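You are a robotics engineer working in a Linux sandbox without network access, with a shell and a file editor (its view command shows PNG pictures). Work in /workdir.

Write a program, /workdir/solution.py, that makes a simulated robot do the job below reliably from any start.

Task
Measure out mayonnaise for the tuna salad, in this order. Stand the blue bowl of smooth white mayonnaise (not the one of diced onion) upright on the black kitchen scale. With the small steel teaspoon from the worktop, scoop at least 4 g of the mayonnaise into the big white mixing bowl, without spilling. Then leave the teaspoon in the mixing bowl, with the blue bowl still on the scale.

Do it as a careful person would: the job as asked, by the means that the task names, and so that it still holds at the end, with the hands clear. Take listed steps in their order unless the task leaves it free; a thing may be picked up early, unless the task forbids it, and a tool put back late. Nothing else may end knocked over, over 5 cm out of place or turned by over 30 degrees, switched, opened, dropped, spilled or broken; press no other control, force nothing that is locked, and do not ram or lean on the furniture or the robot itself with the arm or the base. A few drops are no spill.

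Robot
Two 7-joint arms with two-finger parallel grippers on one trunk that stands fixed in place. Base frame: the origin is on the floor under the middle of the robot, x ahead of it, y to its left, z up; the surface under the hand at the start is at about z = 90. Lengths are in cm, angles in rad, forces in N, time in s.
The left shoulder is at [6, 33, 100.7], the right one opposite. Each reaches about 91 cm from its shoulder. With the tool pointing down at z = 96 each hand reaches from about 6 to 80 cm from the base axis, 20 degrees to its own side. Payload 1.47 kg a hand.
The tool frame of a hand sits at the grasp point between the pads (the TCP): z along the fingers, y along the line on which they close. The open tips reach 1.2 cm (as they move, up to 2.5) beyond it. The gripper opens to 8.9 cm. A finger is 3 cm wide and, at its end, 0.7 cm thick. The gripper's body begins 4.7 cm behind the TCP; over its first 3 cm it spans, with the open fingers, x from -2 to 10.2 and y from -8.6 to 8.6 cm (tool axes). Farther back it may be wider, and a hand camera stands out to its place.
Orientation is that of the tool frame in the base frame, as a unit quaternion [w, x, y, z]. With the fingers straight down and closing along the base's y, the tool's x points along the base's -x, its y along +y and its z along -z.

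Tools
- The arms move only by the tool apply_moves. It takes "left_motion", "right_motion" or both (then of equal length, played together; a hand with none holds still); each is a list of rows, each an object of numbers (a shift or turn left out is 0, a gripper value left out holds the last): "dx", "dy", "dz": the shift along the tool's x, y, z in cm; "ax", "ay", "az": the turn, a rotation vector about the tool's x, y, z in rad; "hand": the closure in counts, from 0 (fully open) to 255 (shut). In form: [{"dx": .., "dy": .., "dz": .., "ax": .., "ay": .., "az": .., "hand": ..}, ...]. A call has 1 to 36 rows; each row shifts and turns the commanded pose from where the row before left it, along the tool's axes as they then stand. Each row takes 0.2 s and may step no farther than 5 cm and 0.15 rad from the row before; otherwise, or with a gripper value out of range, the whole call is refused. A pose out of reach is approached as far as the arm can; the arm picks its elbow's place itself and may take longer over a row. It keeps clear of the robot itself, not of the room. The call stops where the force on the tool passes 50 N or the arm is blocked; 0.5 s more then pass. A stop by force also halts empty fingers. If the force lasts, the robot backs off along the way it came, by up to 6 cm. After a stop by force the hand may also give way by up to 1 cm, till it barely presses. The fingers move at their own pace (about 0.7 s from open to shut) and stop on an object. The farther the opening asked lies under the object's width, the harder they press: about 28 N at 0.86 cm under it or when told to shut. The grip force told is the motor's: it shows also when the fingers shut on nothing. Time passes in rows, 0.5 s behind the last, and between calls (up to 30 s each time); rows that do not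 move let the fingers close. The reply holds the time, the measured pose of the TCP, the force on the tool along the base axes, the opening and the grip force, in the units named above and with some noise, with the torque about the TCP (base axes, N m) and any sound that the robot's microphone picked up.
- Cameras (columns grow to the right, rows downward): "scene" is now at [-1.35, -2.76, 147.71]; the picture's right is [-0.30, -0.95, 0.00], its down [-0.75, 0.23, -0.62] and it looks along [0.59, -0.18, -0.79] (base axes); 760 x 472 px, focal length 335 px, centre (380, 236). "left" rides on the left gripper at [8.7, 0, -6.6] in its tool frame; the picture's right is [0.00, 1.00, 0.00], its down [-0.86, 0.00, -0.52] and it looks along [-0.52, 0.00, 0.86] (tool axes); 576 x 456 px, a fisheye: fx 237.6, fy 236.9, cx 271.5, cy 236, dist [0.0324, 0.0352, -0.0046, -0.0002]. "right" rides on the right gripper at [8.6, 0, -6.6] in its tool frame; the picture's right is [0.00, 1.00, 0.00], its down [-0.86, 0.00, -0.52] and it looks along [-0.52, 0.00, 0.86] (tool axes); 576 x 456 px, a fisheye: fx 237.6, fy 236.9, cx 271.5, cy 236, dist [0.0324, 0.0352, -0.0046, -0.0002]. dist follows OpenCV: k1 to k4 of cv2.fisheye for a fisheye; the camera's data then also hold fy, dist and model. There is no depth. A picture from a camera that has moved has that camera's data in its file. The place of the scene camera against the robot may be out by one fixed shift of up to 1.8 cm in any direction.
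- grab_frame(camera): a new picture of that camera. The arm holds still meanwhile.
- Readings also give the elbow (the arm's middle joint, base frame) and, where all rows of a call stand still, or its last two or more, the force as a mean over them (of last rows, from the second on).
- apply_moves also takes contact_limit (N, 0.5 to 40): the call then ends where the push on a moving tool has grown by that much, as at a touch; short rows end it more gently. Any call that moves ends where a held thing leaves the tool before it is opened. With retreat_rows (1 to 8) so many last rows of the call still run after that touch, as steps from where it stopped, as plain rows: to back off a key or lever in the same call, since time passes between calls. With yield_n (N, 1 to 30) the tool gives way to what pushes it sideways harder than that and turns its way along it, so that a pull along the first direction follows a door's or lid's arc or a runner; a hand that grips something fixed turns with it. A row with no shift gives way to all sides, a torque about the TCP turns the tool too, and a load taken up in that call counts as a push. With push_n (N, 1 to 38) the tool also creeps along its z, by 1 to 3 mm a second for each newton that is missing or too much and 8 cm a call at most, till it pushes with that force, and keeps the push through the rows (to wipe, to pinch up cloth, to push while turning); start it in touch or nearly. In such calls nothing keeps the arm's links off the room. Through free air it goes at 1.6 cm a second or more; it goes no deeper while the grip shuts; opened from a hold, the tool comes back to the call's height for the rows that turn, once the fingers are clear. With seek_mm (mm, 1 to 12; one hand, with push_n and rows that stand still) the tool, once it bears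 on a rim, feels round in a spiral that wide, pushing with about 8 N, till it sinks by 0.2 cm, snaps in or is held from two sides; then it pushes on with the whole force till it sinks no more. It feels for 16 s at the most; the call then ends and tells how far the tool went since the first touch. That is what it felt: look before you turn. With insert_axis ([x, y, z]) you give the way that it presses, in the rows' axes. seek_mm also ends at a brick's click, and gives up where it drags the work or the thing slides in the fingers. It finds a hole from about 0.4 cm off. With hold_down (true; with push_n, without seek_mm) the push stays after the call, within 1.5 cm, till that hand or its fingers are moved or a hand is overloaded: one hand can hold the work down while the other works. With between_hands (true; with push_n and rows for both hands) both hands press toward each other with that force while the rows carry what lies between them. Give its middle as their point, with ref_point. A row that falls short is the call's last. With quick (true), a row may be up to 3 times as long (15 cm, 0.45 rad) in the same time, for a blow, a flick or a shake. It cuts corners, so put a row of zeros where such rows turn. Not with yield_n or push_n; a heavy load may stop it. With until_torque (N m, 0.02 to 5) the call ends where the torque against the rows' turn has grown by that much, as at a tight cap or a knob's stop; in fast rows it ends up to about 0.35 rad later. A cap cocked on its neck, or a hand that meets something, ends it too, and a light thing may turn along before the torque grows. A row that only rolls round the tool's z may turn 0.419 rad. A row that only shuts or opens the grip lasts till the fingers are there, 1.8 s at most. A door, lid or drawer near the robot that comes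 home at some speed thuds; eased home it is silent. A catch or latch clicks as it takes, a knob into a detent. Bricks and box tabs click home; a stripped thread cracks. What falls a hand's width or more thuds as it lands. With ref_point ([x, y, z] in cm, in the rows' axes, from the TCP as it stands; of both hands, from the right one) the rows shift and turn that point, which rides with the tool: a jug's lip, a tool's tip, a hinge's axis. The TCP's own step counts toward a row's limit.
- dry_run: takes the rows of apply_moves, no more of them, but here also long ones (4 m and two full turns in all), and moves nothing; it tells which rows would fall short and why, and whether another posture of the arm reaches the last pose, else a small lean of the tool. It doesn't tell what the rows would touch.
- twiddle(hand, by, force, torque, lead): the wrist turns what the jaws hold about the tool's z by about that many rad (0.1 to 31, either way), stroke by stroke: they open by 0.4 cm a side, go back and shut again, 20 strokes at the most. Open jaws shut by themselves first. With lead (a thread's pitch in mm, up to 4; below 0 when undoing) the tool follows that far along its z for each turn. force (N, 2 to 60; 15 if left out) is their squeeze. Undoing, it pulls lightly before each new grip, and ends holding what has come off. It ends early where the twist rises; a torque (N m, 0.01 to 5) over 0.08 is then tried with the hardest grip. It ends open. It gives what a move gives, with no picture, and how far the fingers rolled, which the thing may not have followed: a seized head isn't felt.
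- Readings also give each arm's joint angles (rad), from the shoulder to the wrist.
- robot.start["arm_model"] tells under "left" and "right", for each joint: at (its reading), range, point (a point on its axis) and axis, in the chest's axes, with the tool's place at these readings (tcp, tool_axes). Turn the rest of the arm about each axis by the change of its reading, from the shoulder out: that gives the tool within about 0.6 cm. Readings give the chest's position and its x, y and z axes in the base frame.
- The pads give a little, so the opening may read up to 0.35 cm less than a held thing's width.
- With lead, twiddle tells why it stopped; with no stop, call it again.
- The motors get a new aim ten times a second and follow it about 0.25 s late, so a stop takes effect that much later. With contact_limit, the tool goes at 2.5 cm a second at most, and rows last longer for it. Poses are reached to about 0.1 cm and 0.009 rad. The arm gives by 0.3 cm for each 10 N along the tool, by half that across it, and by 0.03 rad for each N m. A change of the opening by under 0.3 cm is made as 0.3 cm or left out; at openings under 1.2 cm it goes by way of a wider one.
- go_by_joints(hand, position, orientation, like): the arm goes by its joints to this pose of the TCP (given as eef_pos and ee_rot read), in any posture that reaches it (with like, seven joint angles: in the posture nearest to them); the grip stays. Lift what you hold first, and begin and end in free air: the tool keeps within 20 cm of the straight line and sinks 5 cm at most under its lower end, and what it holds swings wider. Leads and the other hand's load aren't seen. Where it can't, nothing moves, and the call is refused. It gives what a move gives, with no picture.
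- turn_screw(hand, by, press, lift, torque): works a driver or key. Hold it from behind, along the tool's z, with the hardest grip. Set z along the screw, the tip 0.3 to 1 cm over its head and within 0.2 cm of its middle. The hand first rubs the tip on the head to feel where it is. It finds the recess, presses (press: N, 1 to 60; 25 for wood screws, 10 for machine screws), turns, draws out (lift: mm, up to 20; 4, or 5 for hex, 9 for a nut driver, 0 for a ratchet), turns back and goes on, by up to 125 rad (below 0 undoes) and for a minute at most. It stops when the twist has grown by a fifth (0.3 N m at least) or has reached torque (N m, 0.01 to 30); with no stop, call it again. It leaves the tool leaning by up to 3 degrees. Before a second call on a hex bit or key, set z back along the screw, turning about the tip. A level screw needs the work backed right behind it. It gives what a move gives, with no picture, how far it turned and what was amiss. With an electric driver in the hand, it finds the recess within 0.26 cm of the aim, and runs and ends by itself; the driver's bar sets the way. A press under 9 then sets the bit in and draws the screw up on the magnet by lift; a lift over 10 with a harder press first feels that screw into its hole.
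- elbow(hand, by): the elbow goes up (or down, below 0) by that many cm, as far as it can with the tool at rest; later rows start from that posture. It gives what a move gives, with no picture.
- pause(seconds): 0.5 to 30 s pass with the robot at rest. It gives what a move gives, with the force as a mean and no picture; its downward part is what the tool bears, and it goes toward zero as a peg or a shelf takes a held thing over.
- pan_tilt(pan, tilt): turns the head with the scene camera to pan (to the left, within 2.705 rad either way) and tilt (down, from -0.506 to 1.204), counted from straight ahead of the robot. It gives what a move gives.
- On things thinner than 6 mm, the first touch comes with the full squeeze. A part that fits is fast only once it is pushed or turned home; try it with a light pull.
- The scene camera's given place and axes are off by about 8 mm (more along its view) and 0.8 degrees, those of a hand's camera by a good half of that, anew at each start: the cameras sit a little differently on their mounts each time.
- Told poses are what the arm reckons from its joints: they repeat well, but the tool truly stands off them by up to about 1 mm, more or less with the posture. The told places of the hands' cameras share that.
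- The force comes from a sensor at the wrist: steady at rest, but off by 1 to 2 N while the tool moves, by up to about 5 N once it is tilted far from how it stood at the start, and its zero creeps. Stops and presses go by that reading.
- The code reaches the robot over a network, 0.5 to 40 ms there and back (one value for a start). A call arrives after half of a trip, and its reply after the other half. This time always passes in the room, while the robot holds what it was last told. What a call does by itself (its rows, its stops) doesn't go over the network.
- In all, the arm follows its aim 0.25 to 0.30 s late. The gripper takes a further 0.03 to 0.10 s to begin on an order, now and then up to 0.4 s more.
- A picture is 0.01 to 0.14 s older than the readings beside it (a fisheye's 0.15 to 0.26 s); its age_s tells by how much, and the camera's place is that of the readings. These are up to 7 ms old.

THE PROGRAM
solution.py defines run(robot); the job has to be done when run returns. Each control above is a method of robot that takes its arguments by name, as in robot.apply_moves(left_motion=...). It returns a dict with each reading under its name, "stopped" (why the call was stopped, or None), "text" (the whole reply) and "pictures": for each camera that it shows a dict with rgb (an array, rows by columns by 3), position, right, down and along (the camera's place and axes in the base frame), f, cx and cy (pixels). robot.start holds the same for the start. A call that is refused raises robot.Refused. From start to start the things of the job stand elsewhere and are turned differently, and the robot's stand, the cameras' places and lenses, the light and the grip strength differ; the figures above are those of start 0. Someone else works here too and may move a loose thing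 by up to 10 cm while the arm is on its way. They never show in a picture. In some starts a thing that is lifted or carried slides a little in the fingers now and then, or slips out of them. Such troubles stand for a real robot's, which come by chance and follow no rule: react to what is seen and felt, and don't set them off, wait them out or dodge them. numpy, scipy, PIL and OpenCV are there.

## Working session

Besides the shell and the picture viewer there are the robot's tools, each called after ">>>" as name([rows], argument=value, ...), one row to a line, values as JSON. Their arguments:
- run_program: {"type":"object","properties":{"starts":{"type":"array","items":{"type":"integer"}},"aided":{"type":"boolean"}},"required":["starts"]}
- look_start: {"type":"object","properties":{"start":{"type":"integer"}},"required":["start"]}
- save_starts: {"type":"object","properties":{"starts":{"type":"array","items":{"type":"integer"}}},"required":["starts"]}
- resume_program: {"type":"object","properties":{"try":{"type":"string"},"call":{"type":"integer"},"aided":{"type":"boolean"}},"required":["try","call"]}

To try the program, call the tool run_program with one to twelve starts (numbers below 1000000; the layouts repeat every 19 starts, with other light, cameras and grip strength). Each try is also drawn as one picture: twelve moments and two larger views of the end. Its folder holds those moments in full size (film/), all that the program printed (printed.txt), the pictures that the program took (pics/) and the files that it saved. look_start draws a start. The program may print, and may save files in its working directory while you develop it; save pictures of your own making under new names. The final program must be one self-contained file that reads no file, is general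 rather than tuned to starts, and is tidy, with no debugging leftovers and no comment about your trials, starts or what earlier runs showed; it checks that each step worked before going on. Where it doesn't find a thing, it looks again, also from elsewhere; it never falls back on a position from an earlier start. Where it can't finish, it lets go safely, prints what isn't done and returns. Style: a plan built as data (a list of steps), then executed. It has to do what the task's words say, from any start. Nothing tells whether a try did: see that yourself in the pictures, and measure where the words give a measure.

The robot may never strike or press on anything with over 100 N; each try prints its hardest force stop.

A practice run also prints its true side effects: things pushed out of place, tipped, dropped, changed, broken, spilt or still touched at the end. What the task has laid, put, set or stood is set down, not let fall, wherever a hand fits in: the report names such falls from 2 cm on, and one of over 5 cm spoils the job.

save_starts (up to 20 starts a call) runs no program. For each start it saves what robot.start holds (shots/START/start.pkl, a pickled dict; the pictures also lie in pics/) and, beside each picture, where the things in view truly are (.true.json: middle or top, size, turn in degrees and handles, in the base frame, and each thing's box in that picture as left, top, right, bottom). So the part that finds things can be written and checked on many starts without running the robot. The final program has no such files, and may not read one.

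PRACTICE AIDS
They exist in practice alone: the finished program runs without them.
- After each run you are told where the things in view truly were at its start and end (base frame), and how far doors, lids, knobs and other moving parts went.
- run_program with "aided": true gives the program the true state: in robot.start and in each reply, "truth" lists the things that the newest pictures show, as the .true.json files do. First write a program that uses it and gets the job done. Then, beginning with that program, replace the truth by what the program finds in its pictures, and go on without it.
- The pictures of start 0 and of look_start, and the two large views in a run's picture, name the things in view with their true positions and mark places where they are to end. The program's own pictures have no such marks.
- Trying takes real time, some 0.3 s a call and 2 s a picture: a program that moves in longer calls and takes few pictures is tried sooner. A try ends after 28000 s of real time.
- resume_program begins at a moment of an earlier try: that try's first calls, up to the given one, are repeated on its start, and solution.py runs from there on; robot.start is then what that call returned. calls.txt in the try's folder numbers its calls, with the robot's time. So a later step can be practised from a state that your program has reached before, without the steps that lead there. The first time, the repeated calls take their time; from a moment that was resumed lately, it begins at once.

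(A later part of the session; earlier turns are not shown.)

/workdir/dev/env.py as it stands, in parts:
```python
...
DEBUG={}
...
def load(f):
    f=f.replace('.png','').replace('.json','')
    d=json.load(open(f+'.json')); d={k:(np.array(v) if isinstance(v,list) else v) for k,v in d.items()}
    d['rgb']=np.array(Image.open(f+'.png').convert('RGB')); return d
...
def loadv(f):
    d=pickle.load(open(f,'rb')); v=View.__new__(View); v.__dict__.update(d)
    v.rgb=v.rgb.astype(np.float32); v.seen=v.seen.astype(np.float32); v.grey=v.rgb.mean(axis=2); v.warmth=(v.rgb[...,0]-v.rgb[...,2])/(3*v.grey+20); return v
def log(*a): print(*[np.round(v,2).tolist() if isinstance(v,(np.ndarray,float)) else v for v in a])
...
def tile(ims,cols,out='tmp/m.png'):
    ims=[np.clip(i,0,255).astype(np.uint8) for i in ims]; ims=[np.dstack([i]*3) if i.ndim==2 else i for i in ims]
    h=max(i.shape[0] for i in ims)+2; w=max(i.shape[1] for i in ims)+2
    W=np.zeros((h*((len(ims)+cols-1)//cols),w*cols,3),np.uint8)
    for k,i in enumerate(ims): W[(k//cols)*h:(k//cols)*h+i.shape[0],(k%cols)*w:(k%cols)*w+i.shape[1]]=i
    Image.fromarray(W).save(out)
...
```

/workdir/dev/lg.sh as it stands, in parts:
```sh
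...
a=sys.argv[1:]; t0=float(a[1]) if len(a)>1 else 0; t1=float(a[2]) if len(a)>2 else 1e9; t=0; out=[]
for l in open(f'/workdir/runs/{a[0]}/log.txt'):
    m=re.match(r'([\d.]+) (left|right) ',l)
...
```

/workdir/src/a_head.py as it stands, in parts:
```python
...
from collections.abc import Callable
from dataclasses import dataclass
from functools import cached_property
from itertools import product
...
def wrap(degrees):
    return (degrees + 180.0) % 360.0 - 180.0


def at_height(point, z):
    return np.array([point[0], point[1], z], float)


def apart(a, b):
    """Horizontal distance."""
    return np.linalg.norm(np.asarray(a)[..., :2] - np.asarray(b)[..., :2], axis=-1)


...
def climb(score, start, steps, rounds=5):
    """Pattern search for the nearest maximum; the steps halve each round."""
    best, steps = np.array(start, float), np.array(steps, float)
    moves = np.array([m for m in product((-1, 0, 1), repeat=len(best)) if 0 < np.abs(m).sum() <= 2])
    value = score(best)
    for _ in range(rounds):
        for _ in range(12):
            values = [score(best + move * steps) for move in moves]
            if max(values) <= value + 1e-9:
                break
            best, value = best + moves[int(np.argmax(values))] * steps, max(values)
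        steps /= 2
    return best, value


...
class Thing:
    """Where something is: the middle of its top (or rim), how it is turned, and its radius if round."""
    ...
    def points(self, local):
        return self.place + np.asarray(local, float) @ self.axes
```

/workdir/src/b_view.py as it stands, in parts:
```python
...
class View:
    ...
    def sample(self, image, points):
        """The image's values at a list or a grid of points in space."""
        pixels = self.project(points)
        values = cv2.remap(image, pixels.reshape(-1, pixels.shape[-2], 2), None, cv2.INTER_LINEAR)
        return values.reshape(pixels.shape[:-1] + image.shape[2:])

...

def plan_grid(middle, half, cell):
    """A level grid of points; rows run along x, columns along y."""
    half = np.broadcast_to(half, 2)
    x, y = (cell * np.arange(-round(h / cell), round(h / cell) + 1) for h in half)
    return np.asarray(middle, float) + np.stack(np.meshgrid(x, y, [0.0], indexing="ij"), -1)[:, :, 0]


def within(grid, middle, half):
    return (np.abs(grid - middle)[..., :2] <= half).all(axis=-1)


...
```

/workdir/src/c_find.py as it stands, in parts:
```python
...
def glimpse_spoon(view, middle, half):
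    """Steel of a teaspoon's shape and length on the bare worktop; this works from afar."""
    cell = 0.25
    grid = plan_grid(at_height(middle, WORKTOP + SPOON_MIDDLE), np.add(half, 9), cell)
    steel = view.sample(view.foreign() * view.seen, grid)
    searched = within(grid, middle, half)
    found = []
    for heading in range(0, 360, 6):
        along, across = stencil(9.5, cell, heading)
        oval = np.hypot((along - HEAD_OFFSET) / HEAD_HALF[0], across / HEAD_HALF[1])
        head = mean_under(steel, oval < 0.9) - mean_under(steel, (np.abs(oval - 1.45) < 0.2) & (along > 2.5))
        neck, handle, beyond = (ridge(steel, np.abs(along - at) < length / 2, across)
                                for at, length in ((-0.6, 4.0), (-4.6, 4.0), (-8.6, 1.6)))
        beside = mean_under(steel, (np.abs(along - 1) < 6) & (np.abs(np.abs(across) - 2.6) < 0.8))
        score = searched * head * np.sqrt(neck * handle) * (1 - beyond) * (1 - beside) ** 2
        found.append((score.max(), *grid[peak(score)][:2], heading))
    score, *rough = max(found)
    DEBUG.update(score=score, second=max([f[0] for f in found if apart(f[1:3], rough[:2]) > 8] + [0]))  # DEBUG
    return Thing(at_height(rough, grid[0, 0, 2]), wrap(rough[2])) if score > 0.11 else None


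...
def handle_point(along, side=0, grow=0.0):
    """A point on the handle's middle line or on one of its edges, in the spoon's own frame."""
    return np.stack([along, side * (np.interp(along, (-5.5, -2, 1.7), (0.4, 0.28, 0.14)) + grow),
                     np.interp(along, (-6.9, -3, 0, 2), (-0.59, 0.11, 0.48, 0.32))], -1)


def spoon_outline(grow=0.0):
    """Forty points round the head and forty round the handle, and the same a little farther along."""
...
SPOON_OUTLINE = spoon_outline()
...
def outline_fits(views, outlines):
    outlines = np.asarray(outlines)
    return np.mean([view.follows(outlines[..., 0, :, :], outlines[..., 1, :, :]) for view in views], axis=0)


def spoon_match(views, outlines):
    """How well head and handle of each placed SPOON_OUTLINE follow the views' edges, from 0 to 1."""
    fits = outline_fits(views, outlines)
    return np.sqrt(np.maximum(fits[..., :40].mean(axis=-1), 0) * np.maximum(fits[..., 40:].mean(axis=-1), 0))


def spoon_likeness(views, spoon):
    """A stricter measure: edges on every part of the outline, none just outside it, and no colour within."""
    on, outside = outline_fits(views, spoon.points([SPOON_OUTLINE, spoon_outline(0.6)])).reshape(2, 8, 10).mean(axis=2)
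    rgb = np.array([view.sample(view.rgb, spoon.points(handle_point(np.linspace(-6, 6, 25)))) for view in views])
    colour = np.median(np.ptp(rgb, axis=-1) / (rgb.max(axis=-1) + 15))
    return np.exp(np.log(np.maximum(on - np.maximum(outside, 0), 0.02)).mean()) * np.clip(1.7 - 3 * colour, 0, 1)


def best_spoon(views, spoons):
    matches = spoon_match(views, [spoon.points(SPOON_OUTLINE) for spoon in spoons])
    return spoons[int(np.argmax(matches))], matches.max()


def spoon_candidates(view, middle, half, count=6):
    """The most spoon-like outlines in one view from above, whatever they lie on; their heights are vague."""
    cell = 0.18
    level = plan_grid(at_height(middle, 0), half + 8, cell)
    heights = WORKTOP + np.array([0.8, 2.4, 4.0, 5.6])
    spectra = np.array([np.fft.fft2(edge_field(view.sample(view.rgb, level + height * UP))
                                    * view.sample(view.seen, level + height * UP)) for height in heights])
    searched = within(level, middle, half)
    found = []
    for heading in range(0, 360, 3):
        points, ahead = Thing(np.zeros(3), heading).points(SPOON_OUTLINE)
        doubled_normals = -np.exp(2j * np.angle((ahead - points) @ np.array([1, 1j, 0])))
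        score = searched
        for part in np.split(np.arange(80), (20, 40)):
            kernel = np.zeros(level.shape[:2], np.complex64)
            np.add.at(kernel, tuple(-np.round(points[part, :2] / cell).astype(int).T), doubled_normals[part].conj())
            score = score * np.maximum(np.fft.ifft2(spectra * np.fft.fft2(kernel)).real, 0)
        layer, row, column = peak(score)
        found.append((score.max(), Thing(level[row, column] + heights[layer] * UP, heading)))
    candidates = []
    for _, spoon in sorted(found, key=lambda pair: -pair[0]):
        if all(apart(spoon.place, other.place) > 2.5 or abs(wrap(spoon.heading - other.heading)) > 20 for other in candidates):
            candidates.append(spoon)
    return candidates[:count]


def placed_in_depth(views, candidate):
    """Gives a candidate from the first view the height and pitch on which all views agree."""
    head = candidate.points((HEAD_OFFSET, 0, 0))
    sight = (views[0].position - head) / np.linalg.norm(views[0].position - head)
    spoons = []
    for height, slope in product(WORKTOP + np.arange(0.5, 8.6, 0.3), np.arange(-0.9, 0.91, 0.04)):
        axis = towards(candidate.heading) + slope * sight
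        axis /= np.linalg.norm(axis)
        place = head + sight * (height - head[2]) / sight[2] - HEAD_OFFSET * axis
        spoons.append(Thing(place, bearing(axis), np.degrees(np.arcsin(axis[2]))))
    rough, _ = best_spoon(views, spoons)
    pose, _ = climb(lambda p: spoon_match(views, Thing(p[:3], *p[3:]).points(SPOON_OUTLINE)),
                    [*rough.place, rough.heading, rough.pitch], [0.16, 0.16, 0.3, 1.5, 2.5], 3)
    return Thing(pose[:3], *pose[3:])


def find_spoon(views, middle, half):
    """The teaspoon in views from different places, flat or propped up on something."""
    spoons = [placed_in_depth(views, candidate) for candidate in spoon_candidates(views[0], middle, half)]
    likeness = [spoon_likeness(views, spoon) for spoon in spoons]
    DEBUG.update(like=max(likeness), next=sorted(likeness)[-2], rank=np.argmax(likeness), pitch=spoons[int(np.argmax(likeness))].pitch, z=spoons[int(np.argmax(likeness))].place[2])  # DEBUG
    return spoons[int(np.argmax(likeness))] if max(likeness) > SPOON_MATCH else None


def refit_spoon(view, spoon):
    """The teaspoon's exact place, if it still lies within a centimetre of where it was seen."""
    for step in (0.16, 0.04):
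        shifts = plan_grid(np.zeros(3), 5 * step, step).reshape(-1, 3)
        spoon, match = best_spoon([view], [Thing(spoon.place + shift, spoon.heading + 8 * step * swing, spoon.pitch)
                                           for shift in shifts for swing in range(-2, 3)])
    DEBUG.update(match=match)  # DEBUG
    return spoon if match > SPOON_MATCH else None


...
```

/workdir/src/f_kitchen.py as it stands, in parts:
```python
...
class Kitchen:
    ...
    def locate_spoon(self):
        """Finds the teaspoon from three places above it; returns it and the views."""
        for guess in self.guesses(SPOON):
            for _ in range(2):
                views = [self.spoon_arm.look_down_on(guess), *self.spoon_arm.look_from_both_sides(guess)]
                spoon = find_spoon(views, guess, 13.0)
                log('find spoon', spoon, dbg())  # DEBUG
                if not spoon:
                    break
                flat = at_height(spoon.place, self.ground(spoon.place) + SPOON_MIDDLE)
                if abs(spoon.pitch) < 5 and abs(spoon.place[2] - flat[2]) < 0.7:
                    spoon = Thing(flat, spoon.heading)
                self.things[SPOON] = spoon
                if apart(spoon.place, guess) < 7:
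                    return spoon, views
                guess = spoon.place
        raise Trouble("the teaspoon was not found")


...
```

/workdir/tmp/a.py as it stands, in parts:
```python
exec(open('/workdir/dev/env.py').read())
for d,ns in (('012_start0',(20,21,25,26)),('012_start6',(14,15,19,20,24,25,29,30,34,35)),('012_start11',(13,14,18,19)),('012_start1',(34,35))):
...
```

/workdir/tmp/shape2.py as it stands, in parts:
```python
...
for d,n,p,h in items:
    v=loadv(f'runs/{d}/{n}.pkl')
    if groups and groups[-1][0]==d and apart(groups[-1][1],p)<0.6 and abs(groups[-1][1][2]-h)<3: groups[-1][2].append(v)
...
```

View /workdir/tmp/m.png

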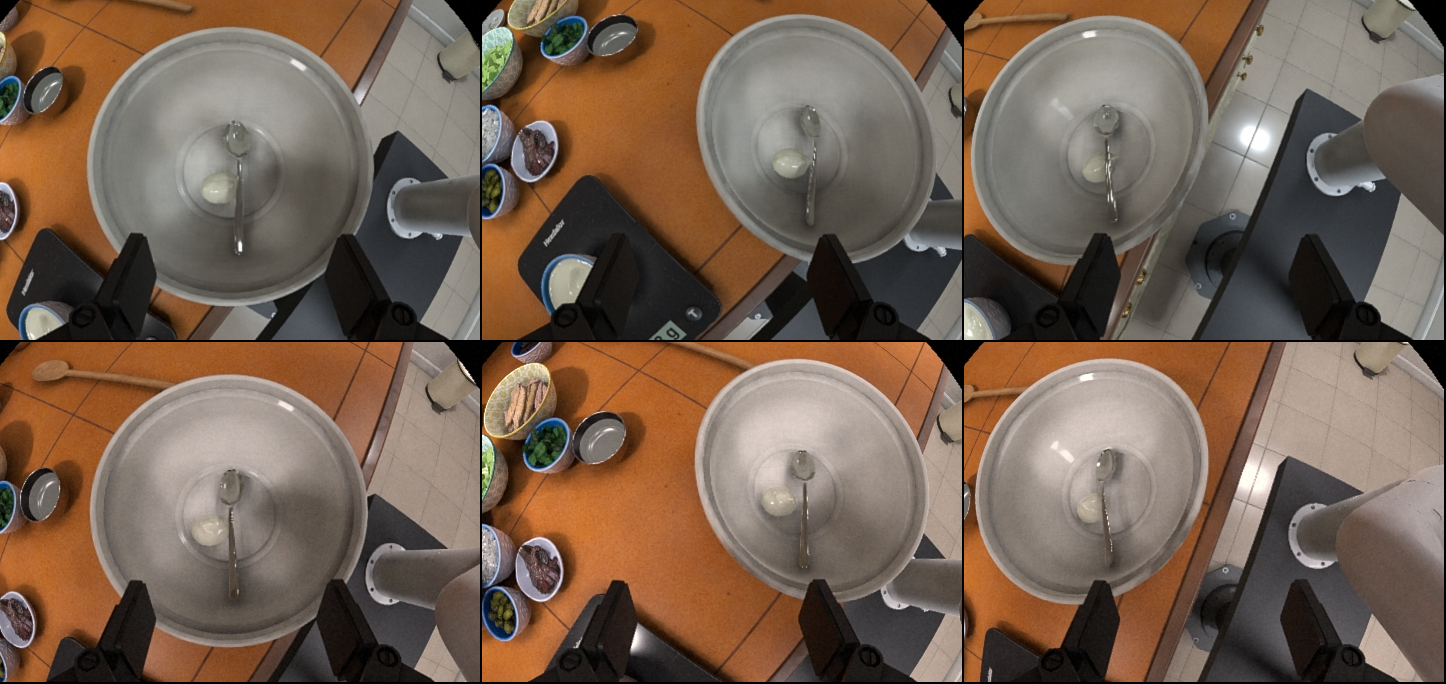

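```bash
cd /workdir
python3 - <<'P'
p='src/a_head.py'; s=open(p).read()
s=s.replace('''    """Pattern search for the nearest maximum; the steps halve each round."""''','''    """Pattern search for the nearest maximum; the steps halve each round, and a step of 0 fixes its value."""''')
s=s.replace("product((-1, 0, 1), repeat=len(best)) if","product(*[(-1, 0, 1) if step else (0,) for step in steps]) if")
open(p,'w').write(s)
p='src/c_find.py'; s=open(p).read()
s=s.replace('''def spoon_candidates(''','''def fit_spoon(views, spoon, in_depth=False):
    """Shifts, turns and rolls the spoon till it fits the views best; its height and pitch only `in_depth`."""
    pose, match = climb(lambda p: spoon_match(views, Thing(p[:3], *p[3:]).points(SPOON_OUTLINE)),
                        [*spoon.place, spoon.heading, spoon.pitch, spoon.roll],
                        [0.16, 0.16, 0.3 * in_depth, 1.5, 2.5 * in_depth, 10.0], 3)
    return Thing(pose[:3], *pose[3:]), match


def spoon_candidates(''')
i=s.index("    rough, _ = best_spoon(views, spoons)"); j=s.index("def find_spoon(")
s=s[:i]+"    return fit_spoon(views, best_spoon(views, spoons), in_depth=True)[0]\n\n\n"+s[j:]
s=s.replace('''    matches = spoon_match(views, [spoon.points(SPOON_OUTLINE) for spoon in spoons])
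    return spoons[int(np.argmax(matches))], matches.max()
''','''    return spoons[int(np.argmax(spoon_match(views, [spoon.points(SPOON_OUTLINE) for spoon in spoons])))]
''')
i=s.index("    for step in (0.16, 0.04):"); j=s.index("    DEBUG.update(match=match)")
s=s[:i]+'''    nearby = [replace(spoon, place=spoon.place + shift, heading=spoon.heading + swing)
              for shift in plan_grid(np.zeros(3), 0.8, 0.16).reshape(-1, 3) for swing in (-3, -1.5, 0, 1.5, 3)]
    spoon, match = fit_spoon([view], best_spoon([view], nearby))
'''+s[j:]
open(p,'w').write(s)
p='src/a_head.py'; s=open(p).read()
s=s.replace("import dataclass\n","import dataclass, replace\n"); open(p,'w').write(s)
P
cat > dev/t6.py <<'P'
import sys,re
args=sys.argv[1:]
exec(open('/workdir/dev/env.py').read())
from multiprocessing import Pool
if os.environ.get('EF'):
    A,B,SG=map(float,os.environ['EF'].split(','))
    def edge_field(rgb):
        light = np.sqrt(rgb + 8)
        squared = ((cv2.Scharr(light, -1, 0, 1) + 1j * cv2.Scharr(light, -1, 1, 0)) ** 2).sum(axis=2)
        st=np.abs(squared).astype(np.float32)
        return (squared / (st + A*cv2.GaussianBlur(np.sqrt(st),(0,0),SG)**2 + B)).astype(np.complex64)
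cases=[]
for d in sorted(sum([glob.glob('runs/'+a) for a in args],[])):
    vs=[];n=0
    for l in open(d+'/log.txt'):
        m=re.search(r'\[(v\d+_\w+)\]',l)
        if m: vs.append(m[1])
        if l.startswith('find spoon'): cases.append((d,vs[-3:]))
def one(c):
    cv2.setNumThreads(1)
    d,ns=c; V=[loadv(f'{d}/{n}.pkl') for n in ns]
    t=[o for v in V for o in v.truth or [] if o['name']=='teaspoon']
    sp=[placed_in_depth(V,c) for c in spoon_candidates(V[0],V[0].position,13.0)]
    L=np.array([spoon_likeness(V,s) for s in sp])
    ok=np.array([bool(t) and apart(s.place,t[0]['centre'])<1.5 and abs(wrap(s.heading-t[0]['yaw']))<12 for s in sp])
    o=f'{d[5:]} {ns[0][:4]} false {L[~ok].max():.2f}'
    if ok.any():
        s=sp[np.argmax(L*ok)]; o+=f' true {L[ok].max():.2f} rank {np.argmax(L*ok)} err {np.round(s.place-t[0]["centre"],1).tolist()} p{s.pitch:.0f} r{s.roll:.0f} tilt {t[0]["tilt"]}'
        fl,m=fit_spoon(V,Thing(at_height(s.place,90.8),s.heading)); o+=f' flat/free {m/spoon_match(V,s.points(SPOON_OUTLINE)):.2f} r{fl.roll:.0f}'
    elif t and within(np.array(t[0]['centre']),V[0].position,13): o+=' MISSED'
    return o
for o in Pool(os.cpu_count()).map(one,cases): print(o)
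P
nproc; time python3 dev/t6.py '012_*'; EF=2,60,6 python3 dev/t6.py '012_*'
```

```text
2
012_start0 v010 false 0.16 true 0.42 rank 0 err [-0.3, 0.2, 0.2] p0 r-2 tilt 0 flat/free 0.99 r0
012_start0 v014 false 0.12 true 0.35 rank 0 err [-0.1, 0.0, -0.3] p2 r15 tilt 18 flat/free 0.95 r12
012_start0 v017 false 0.20 true 0.45 rank 0 err [-0.1, 0.3, -0.3] p-1 r12 tilt 18 flat/free 0.98 r15
012_start0 v022 false 0.19 true 0.41 rank 0 err [-0.1, 0.1, -0.8] p6 r15 tilt 18 flat/free 1.02 r12
012_start0 v034 false 0.19 true 0.28 rank 0 err [-0.2, 0.5, -0.7] p-20 r-12 tilt 22 flat/free 0.66 r-22
012_start0 v037 false 0.15 true 0.19 rank 0 err [-0.4, 0.7, 0.1] p-28 r-5 tilt 22 flat/free 0.64 r-10
012_start0 v040 false 0.19 true 0.36 rank 2 err [-0.2, 0.2, -0.2] p-11 r20 tilt 22 flat/free 0.44 r2
012_start0 v043 false 0.20 true 0.35 rank 2 err [-0.2, 0.2, -0.1] p-13 r12 tilt 22 flat/free 0.46 r15
012_start0 v046 false 0.24 true 0.36 rank 0 err [-0.2, 0.2, -0.3] p-12 r12 tilt 22 flat/free 0.46 r2
012_start0 v049 false 0.18 true 0.36 rank 0 err [-0.2, 0.2, -0.3] p-12 r12 tilt 22 flat/free 0.43 r8
012_start1 v031 false 0.13 true 0.32 rank 0 err [-0.1, -0.2, -0.1] p3 r-2 tilt 0 flat/free 0.98 r0
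012_start1 v046 false 0.11 MISSED
012_start1 v049 false 0.03
012_start1 v052 false 0.04
012_start1 v055 false 0.04
012_start1 v058 false 0.17
012_start1 v061 false 0.31
012_start1 v064 false 0.15
012_start1 v067 false 0.21
012_start1 v070 false 0.20
012_start1 v073 false 0.13 true 0.13 rank 1 err [-0.0, -0.3, 0.4] p-15 r-5 tilt 23 flat/free 0.92 r12
012_start1 v076 false 0.07
012_start11 v010 false 0.15 true 0.35 rank 0 err [0.1, -0.1, -0.2] p2 r0 tilt 0 flat/free 0.90 r10
012_start11 v015 false 0.08 true 0.44 rank 0 err [-0.0, -0.1, -0.2] p3 r-5 tilt 0 flat/free 0.96 r-5
012_start11 v059 false 0.17 true 0.42 rank 0 err [0.1, -0.1, -0.3] p-11 r-15 tilt 18 flat/free 0.43 r12
012_start6 v011 false 0.15 true 0.35 rank 0 err [0.1, 0.2, -0.4] p4 r0 tilt 0 flat/free 0.88 r2
012_start6 v016 false 0.11 true 0.22 rank 0 err [0.1, 0.1, 0.2] p1 r-5 tilt 0 flat/free 0.99 r-2
012_start6 v021 false 0.11 true 0.30 rank 0 err [-0.0, 0.0, 0.0] p-1 r12 tilt 18 flat/free 0.99 r12
012_start6 v026 false 0.09 true 0.41 rank 0 err [-0.1, 0.1, 0.0] p-0 r2 tilt 5 flat/free 0.99 r2
012_start6 v031 false 0.11 true 0.51 rank 0 err [0.0, 0.1, -0.1] p2 r2 tilt 5 flat/free 0.97 r2
012_start6 v053 false 0.16 true 0.26 rank 0 err [0.0, -0.0, -0.3] p-13 r-18 tilt 21 flat/free 0.46 r-8
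012_start6 v056 false 0.13
012_start6 v059 false 0.07
012_start6 v062 false 0.27
012_start6 v065 false 0.14
012_start6 v068 false 0.16
012_start6 v071 false 0.12 true 0.18 rank 0 err [0.4, -0.5, -0.6] p-19 r0 tilt 21 flat/free 0.59 r-12
012_start6 v074 false 0.15
012_start0 v010 false 0.17 true 0.33 rank 0 err [-0.3, 0.2, 0.2] p0 r-2 tilt 0 flat/free 0.99 r-5
012_start0 v014 false 0.12 true 0.30 rank 0 err [-0.2, 0.1, -0.3] p1 r12 tilt 18 flat/free 0.97 r12
012_start0 v017 false 0.07 true 0.35 rank 0 err [-0.1, 0.2, -0.3] p-1 r10 tilt 18 flat/free 0.97 r15
012_start0 v022 false 0.00 true 0.33 rank 0 err [-0.1, 0.1, -0.8] p6 r12 tilt 18 flat/free 1.00 r12
012_start0 v034 false 0.20 true 0.27 rank 0 err [-0.2, 0.3, -0.2] p-11 r20 tilt 22 flat/free 0.53 r-18
012_start0 v037 false 0.19 true 0.17 rank 0 err [-0.4, 0.7, 0.1] p-28 r-5 tilt 22 flat/free 0.65 r-10
012_start0 v040 false 0.10 true 0.17 rank 1 err [-0.1, 0.4, -0.3] p-12 r-8 tilt 22 flat/free 0.57 r-5
012_start0 v043 false 0.16 true 0.17 rank 2 err [-0.2, 0.5, -0.4] p-15 r-12 tilt 22 flat/free 0.59 r-12
012_start0 v046 false 0.18 true 0.28 rank 0 err [-0.2, 0.2, -0.3] p-12 r12 tilt 22 flat/free 0.46 r0
012_start0 v049 false 0.10 true 0.29 rank 1 err [-0.2, 0.2, -0.3] p-12 r12 tilt 22 flat/free 0.44 r5
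012_start1 v031 false 0.10 true 0.28 rank 0 err [-0.1, -0.2, -0.1] p3 r0 tilt 0 flat/free 0.99 r0
012_start1 v046 false 0.10 true 0.20 rank 2 err [-0.1, -0.1, -0.4] p-12 r10 tilt 23 flat/free 0.50 r-8
012_start1 v049 false 0.05
012_start1 v052 false 0.05
012_start1 v055 false 0.03
012_start1 v058 false 0.10
012_start1 v061 false 0.16
012_start1 v064 false 0.14
012_start1 v067 false 0.10
012_start1 v070 false 0.14
012_start1 v073 false 0.09 true 0.10 rank 0 err [0.0, -0.3, -0.1] p-19 r0 tilt 23 flat/free 0.89 r-2
012_start1 v076 false 0.03
012_start11 v010 false 0.14 true 0.31 rank 0 err [0.1, -0.1, -0.2] p2 r0 tilt 0 flat/free 0.92 r-12
012_start11 v015 false 0.05 true 0.39 rank 0 err [-0.0, -0.1, -0.2] p3 r-5 tilt 0 flat/free 0.95 r-2
012_start11 v059 false 0.17 true 0.38 rank 0 err [0.0, -0.2, -0.2] p-12 r-15 tilt 18 flat/free 0.38 r-15
012_start6 v011 false 0.12 true 0.32 rank 0 err [0.1, 0.2, -0.3] p2 r0 tilt 0 flat/free 0.90 r2
012_start6 v016 false 0.13 true 0.15 rank 0 err [0.1, 0.1, 0.2] p1 r-5 tilt 0 flat/free 0.99 r-2
012_start6 v021 false 0.17 true 0.27 rank 0 err [-0.0, 0.0, 0.1] p-1 r10 tilt 18 flat/free 0.99 r10
012_start6 v026 false 0.00 true 0.33 rank 0 err [-0.1, 0.1, 0.0] p-0 r2 tilt 5 flat/free 0.98 r0
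012_start6 v031 false 0.00 true 0.43 rank 0 err [0.0, 0.1, -0.1] p2 r2 tilt 5 flat/free 0.97 r2
012_start6 v053 false 0.14 true 0.23 rank 0 err [0.1, -0.1, -0.2] p-15 r-15 tilt 21 flat/free 0.48 r-10
012_start6 v056 false 0.08
012_start6 v059 false 0.03
012_start6 v062 false 0.13
012_start6 v065 false 0.12
012_start6 v068 false 0.10
012_start6 v071 false 0.15 true 0.22 rank 0 err [0.1, 0.0, -0.2] p-13 r-10 tilt 21 flat/free 0.49 r-10
012_start6 v074 false 0.02
real	0m55.008s
user	1m42.064s
sys	0m1.196s
```

```bash
cd /workdir && cat > dev/t7.py <<'P'
# caches candidates of all stored spoon searches in tmp/cands.pkl
import sys,re
src=open('/workdir/dev/t6.py').read()
exec(src[:src.index('def one(')])
def one(c):
    cv2.setNumThreads(1)
    d,ns=c; V=[loadv(f'{d}/{n}.pkl') for n in ns]
    t=[o for v in V for o in v.truth or [] if o['name']=='teaspoon']
    sp=[placed_in_depth(V,c) for c in spoon_candidates(V[0],V[0].position,13.0)]
    out=[]
    for s in sp:
        e=(apart(s.place,t[0]['centre']),abs(wrap(s.heading-t[0]['yaw']))) if t else (99,99)
        out.append((list(s.place),s.heading,s.pitch,s.roll,1 if e[0]<0.7 and e[1]<6 else (-1 if e[0]<3.5 and e[1]<25 else 0)))
    return d,ns,out
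pickle.dump(Pool(2).map(one,cases),open('tmp/cands.pkl','wb'))
P
EF=1,150,8 python3 dev/t7.py '012_*'
cat > tmp/a.py <<'P'
exec(open('/workdir/dev/env.py').read())
def mk(A,B,SG):
    def ef(rgb):
        light = np.sqrt(rgb + 8)
        squared = ((cv2.Scharr(light, -1, 0, 1) + 1j * cv2.Scharr(light, -1, 1, 0)) ** 2).sum(axis=2)
        st=np.abs(squared).astype(np.float32)
        return (squared / (st + A*cv2.GaussianBlur(np.sqrt(st),(0,0),SG)**2 + B)).astype(np.complex64)
    return ef
def region(V,s,k,c,g1=0.4,g2=0.8):
    sc=[]
    for v in V:
        pts=s.points([spoon_outline(g)[0] for g in (-0.3,-0.1,g1,g2)])
        col=v.sample(v.rgb,pts); w=v.sample(v.seen,pts).min(axis=0)
        d=lambda a,b: np.abs(col[a]-col[b]).mean(axis=-1)
        din=np.maximum(d(0,2),d(1,2)); dout=d(2,3)
        sc.append(w*(din-dout)/(din+k*dout+c))
    return np.exp(np.log(np.maximum(np.mean(sc,axis=0).reshape(8,10).mean(axis=1),0.02)).mean())
rows=[]
for d,ns,out in pickle.load(open('tmp/cands.pkl','rb')):
    V=[loadv(f'{d}/{n}.pkl') for n in ns]
    S=[Thing(np.array(p),h,pi,r) for p,h,pi,r,ok in out]
    F=[]
    for par in ((0,900,8),(1,150,8),(1,50,12),(0.5,100,12)):
        edge_field=mk(*par)
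        for v in V: v.__dict__.pop('edges',None)
        F.append([spoon_likeness(V,s) for s in S])
    F.append([spoon_match(V,s.points(SPOON_OUTLINE)) for s in S])
    F.append([region(V,s,1,5) for s in S]); F.append([region(V,s,1,12) for s in S]); F.append([region(V,s,1,8,.5,1.1) for s in S])
    for k,o in enumerate(out): rows.append((d[9:]+ns[0][:4],o[4],[f[k] for f in F]))
pickle.dump(rows,open('tmp/rows.pkl','wb'))
X=np.array([r[2] for r in rows]); y=np.array([r[1] for r in rows])
X=np.c_[X,np.sqrt(X[:,2]*X[:,7])]
for k in range(X.shape[1]): print(k,'true',np.round(np.sort(X[y==1,k])[:8],2),'false',np.round(np.sort(X[y==0,k])[::-1][:6],2),'near',np.round(np.sort(X[y==-1,k])[::-1][:4],2))
P
python3 tmp/a.py
```

```text
0 true [0.1  0.21 0.22 0.23 0.24 0.27 0.27 0.3 ] false [0.24 0.2  0.2  0.2  0.19 0.18] near [0.19]
1 true [0.12 0.21 0.23 0.23 0.24 0.26 0.27 0.31] false [0.2  0.2  0.2  0.19 0.19 0.18] near [0.2]
2 true [0.13 0.23 0.23 0.25 0.26 0.27 0.29 0.29] false [0.22 0.21 0.21 0.2  0.2  0.19] near [0.21]
3 true [0.14 0.24 0.26 0.26 0.28 0.28 0.29 0.31] false [0.23 0.23 0.22 0.21 0.21 0.21] near [0.22]
4 true [0.31 0.44 0.45 0.45 0.47 0.48 0.48 0.5 ] false [0.62 0.59 0.53 0.52 0.5  0.48] near [0.45]
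5 true [0.17 0.34 0.34 0.34 0.37 0.42 0.44 0.46] false [0.43 0.39 0.38 0.36 0.36 0.36] near [0.28]
6 true [0.14 0.29 0.29 0.3  0.32 0.37 0.37 0.38] false [0.39 0.33 0.32 0.31 0.31 0.31] near [0.24]
7 true [0.12 0.2  0.21 0.22 0.23 0.31 0.35 0.36] false [0.35 0.33 0.32 0.31 0.31 0.3 ] near [0.24]
8 true [0.13 0.22 0.22 0.22 0.25 0.28 0.35 0.36] false [0.27 0.26 0.25 0.24 0.24 0.23] near [0.22]
```

```bash
cd /workdir && cat > tmp/b.py <<'P'
exec(open('/workdir/dev/env.py').read())
rows=pickle.load(open('tmp/rows.pkl','rb')); C=[(d,ns,o) for d,ns,out in pickle.load(open('tmp/cands.pkl','rb')) for o in out]
X=np.array([r[2][3] for r in rows]); y=np.array([r[1] for r in rows])
idx=[i for i in np.argsort(-X) if y[i]==0][:10]+[i for i in np.argsort(X) if y[i]==1][:5]
ims=[]
for i in idx:
    d,ns,o=C[i]; v=loadv(f'{d}/{ns[0]}.pkl'); s=Thing(np.array(o[0]),*o[1:4])
    im=v.sample(v.rgb,s.points(plan_grid(np.zeros(3),(9,3),0.06)))[::-1,::-1]; im=np.ascontiguousarray(im).astype(np.uint8)
    for p in SPOON_OUTLINE[0][::2]: im[int(150-p[0]/.06),int(50-p[1]/.06)]=(0,255,0)
    cv2.putText(im,f'{y[i]} {X[i]:.2f} z{o[0][2]:.0f}',(1,12),0,0.4,(0,255,0),1); ims.append(im)
tile(ims,15)
P
python3 tmp/b.py
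```

```text
(no output)
```

View /workdir/tmp/m.png

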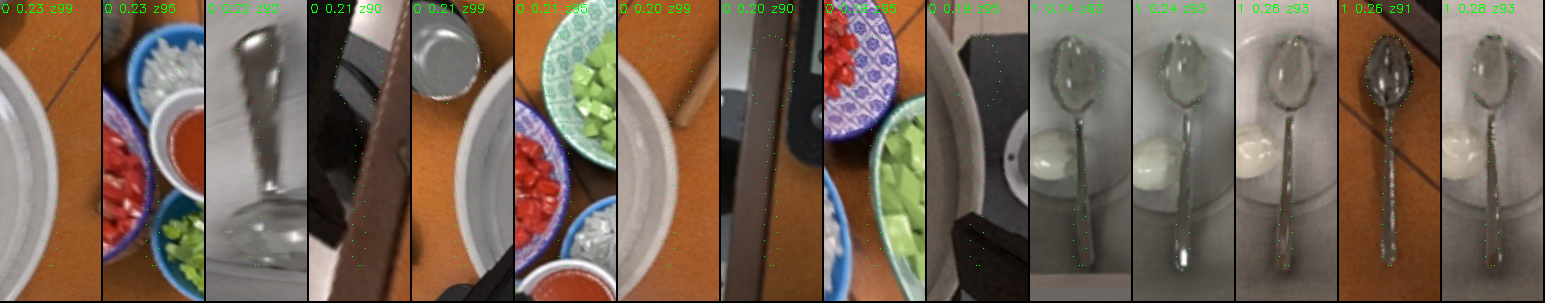

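```bash
cd /workdir && python3 - <<'P'
p='src/b_view.py'; s=open(p).read()
i=s.index('def edge_field'); j=s.index('def plan_grid')
s=s[:i]+'''def edge_field(rgb):
    """Edges as complex numbers: the angle is twice that of the normal, the size nears 1 where they stand out."""
    light = np.sqrt(rgb + 8)
    squared = ((cv2.Scharr(light, -1, 0, 1) + 1j * cv2.Scharr(light, -1, 1, 0)) ** 2).sum(axis=2)
    clutter = cv2.GaussianBlur(np.sqrt(np.abs(squared)), (0, 0), 12) ** 2
    return (squared / (np.abs(squared) + 0.5 * clutter + 100)).astype(np.complex64)


'''+s[j:]
open(p,'w').write(s)
P
cat > tmp/a.py <<'P'
exec(open('/workdir/dev/env.py').read())
def feats(V,s):
    per=np.array([outline_fits([v], s.points([SPOON_OUTLINE, spoon_outline(0.6)])).reshape(2, 8, 10).mean(axis=2) for v in V])
    on,outside=per.mean(axis=0)
    g=lambda x: np.exp(np.log(np.maximum(x,0.02)).mean())
    rgb = np.array([view.sample(view.rgb, s.points(handle_point(np.linspace(-6, 6, 25)))) for view in V])
    colour = np.median(np.ptp(rgb, axis=-1) / (rgb.max(axis=-1) + 15))
    ring=np.array([v.sample(v.rgb,s.points(spoon_outline(0.9)[0])) for v in V]).reshape(len(V),2,40,3)
    m=ring[:,:,::-1]; lop=np.median(np.abs(ring-m).sum(-1)/((ring+m).sum(-1)+60))
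    return g(on-np.maximum(outside,0)),g(on),g(per[0,0]-np.maximum(per[0,1],0)),colour,lop,g(on-0.5*np.maximum(outside,0))
rows=[]
for d,ns,out in pickle.load(open('tmp/cands.pkl','rb')):
    V=[loadv(f'{d}/{n}.pkl') for n in ns]
    for p,h,pi,r,ok in out: rows.append((ok,*feats(V,Thing(np.array(p),h,pi,r))))
R=np.array(rows); y=R[:,0]; a,on,a0,col,lop,ah=R[:,1:].T
print('lop true',np.round(np.sort(lop[y==1]),2)); print('col true',np.round(np.sort(col[y==1]),2))
c=np.clip(1.7-3*col,0,1); l=np.clip(1.5-6*lop,0,1)
for k,X in enumerate((a*c,a*c*l,on*c*l,ah*c*l,np.sqrt(a*a0)*c*l)): print(k,'true',np.round(np.sort(X[y==1])[:8],2),'false',np.round(np.sort(X[y==0])[::-1][:6],2),'near',np.round(np.sort(X[y==-1])[::-1][:4],2))
P
python3 tmp/a.py
```

```text
lop true [0.03 0.04 0.04 0.04 0.04 0.04 0.04 0.05 0.05 0.05 0.05 0.06 0.06 0.06
 0.06 0.06 0.06 0.07 0.07 0.07 0.08 0.09]
col true [0.08 0.08 0.08 0.08 0.08 0.1  0.1  0.1  0.11 0.11 0.12 0.15 0.19 0.19
 0.2  0.2  0.22 0.22 0.23 0.23 0.24 0.26]
0 true [0.14 0.24 0.26 0.26 0.28 0.28 0.29 0.31] false [0.23 0.23 0.22 0.21 0.21 0.21] near [0.22]
1 true [0.14 0.24 0.26 0.26 0.28 0.28 0.29 0.31] false [0.22 0.15 0.14 0.12 0.12 0.11] near [0.22]
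2 true [0.28 0.42 0.42 0.43 0.47 0.47 0.47 0.48] false [0.49 0.26 0.22 0.22 0.19 0.19] near [0.44]
3 true [0.22 0.35 0.35 0.37 0.38 0.39 0.4  0.44] false [0.36 0.2  0.18 0.17 0.15 0.15] near [0.33]
4 true [0.19 0.22 0.25 0.28 0.28 0.28 0.29 0.3 ] false [0.22 0.18 0.15 0.15 0.13 0.13] near [0.22]
```

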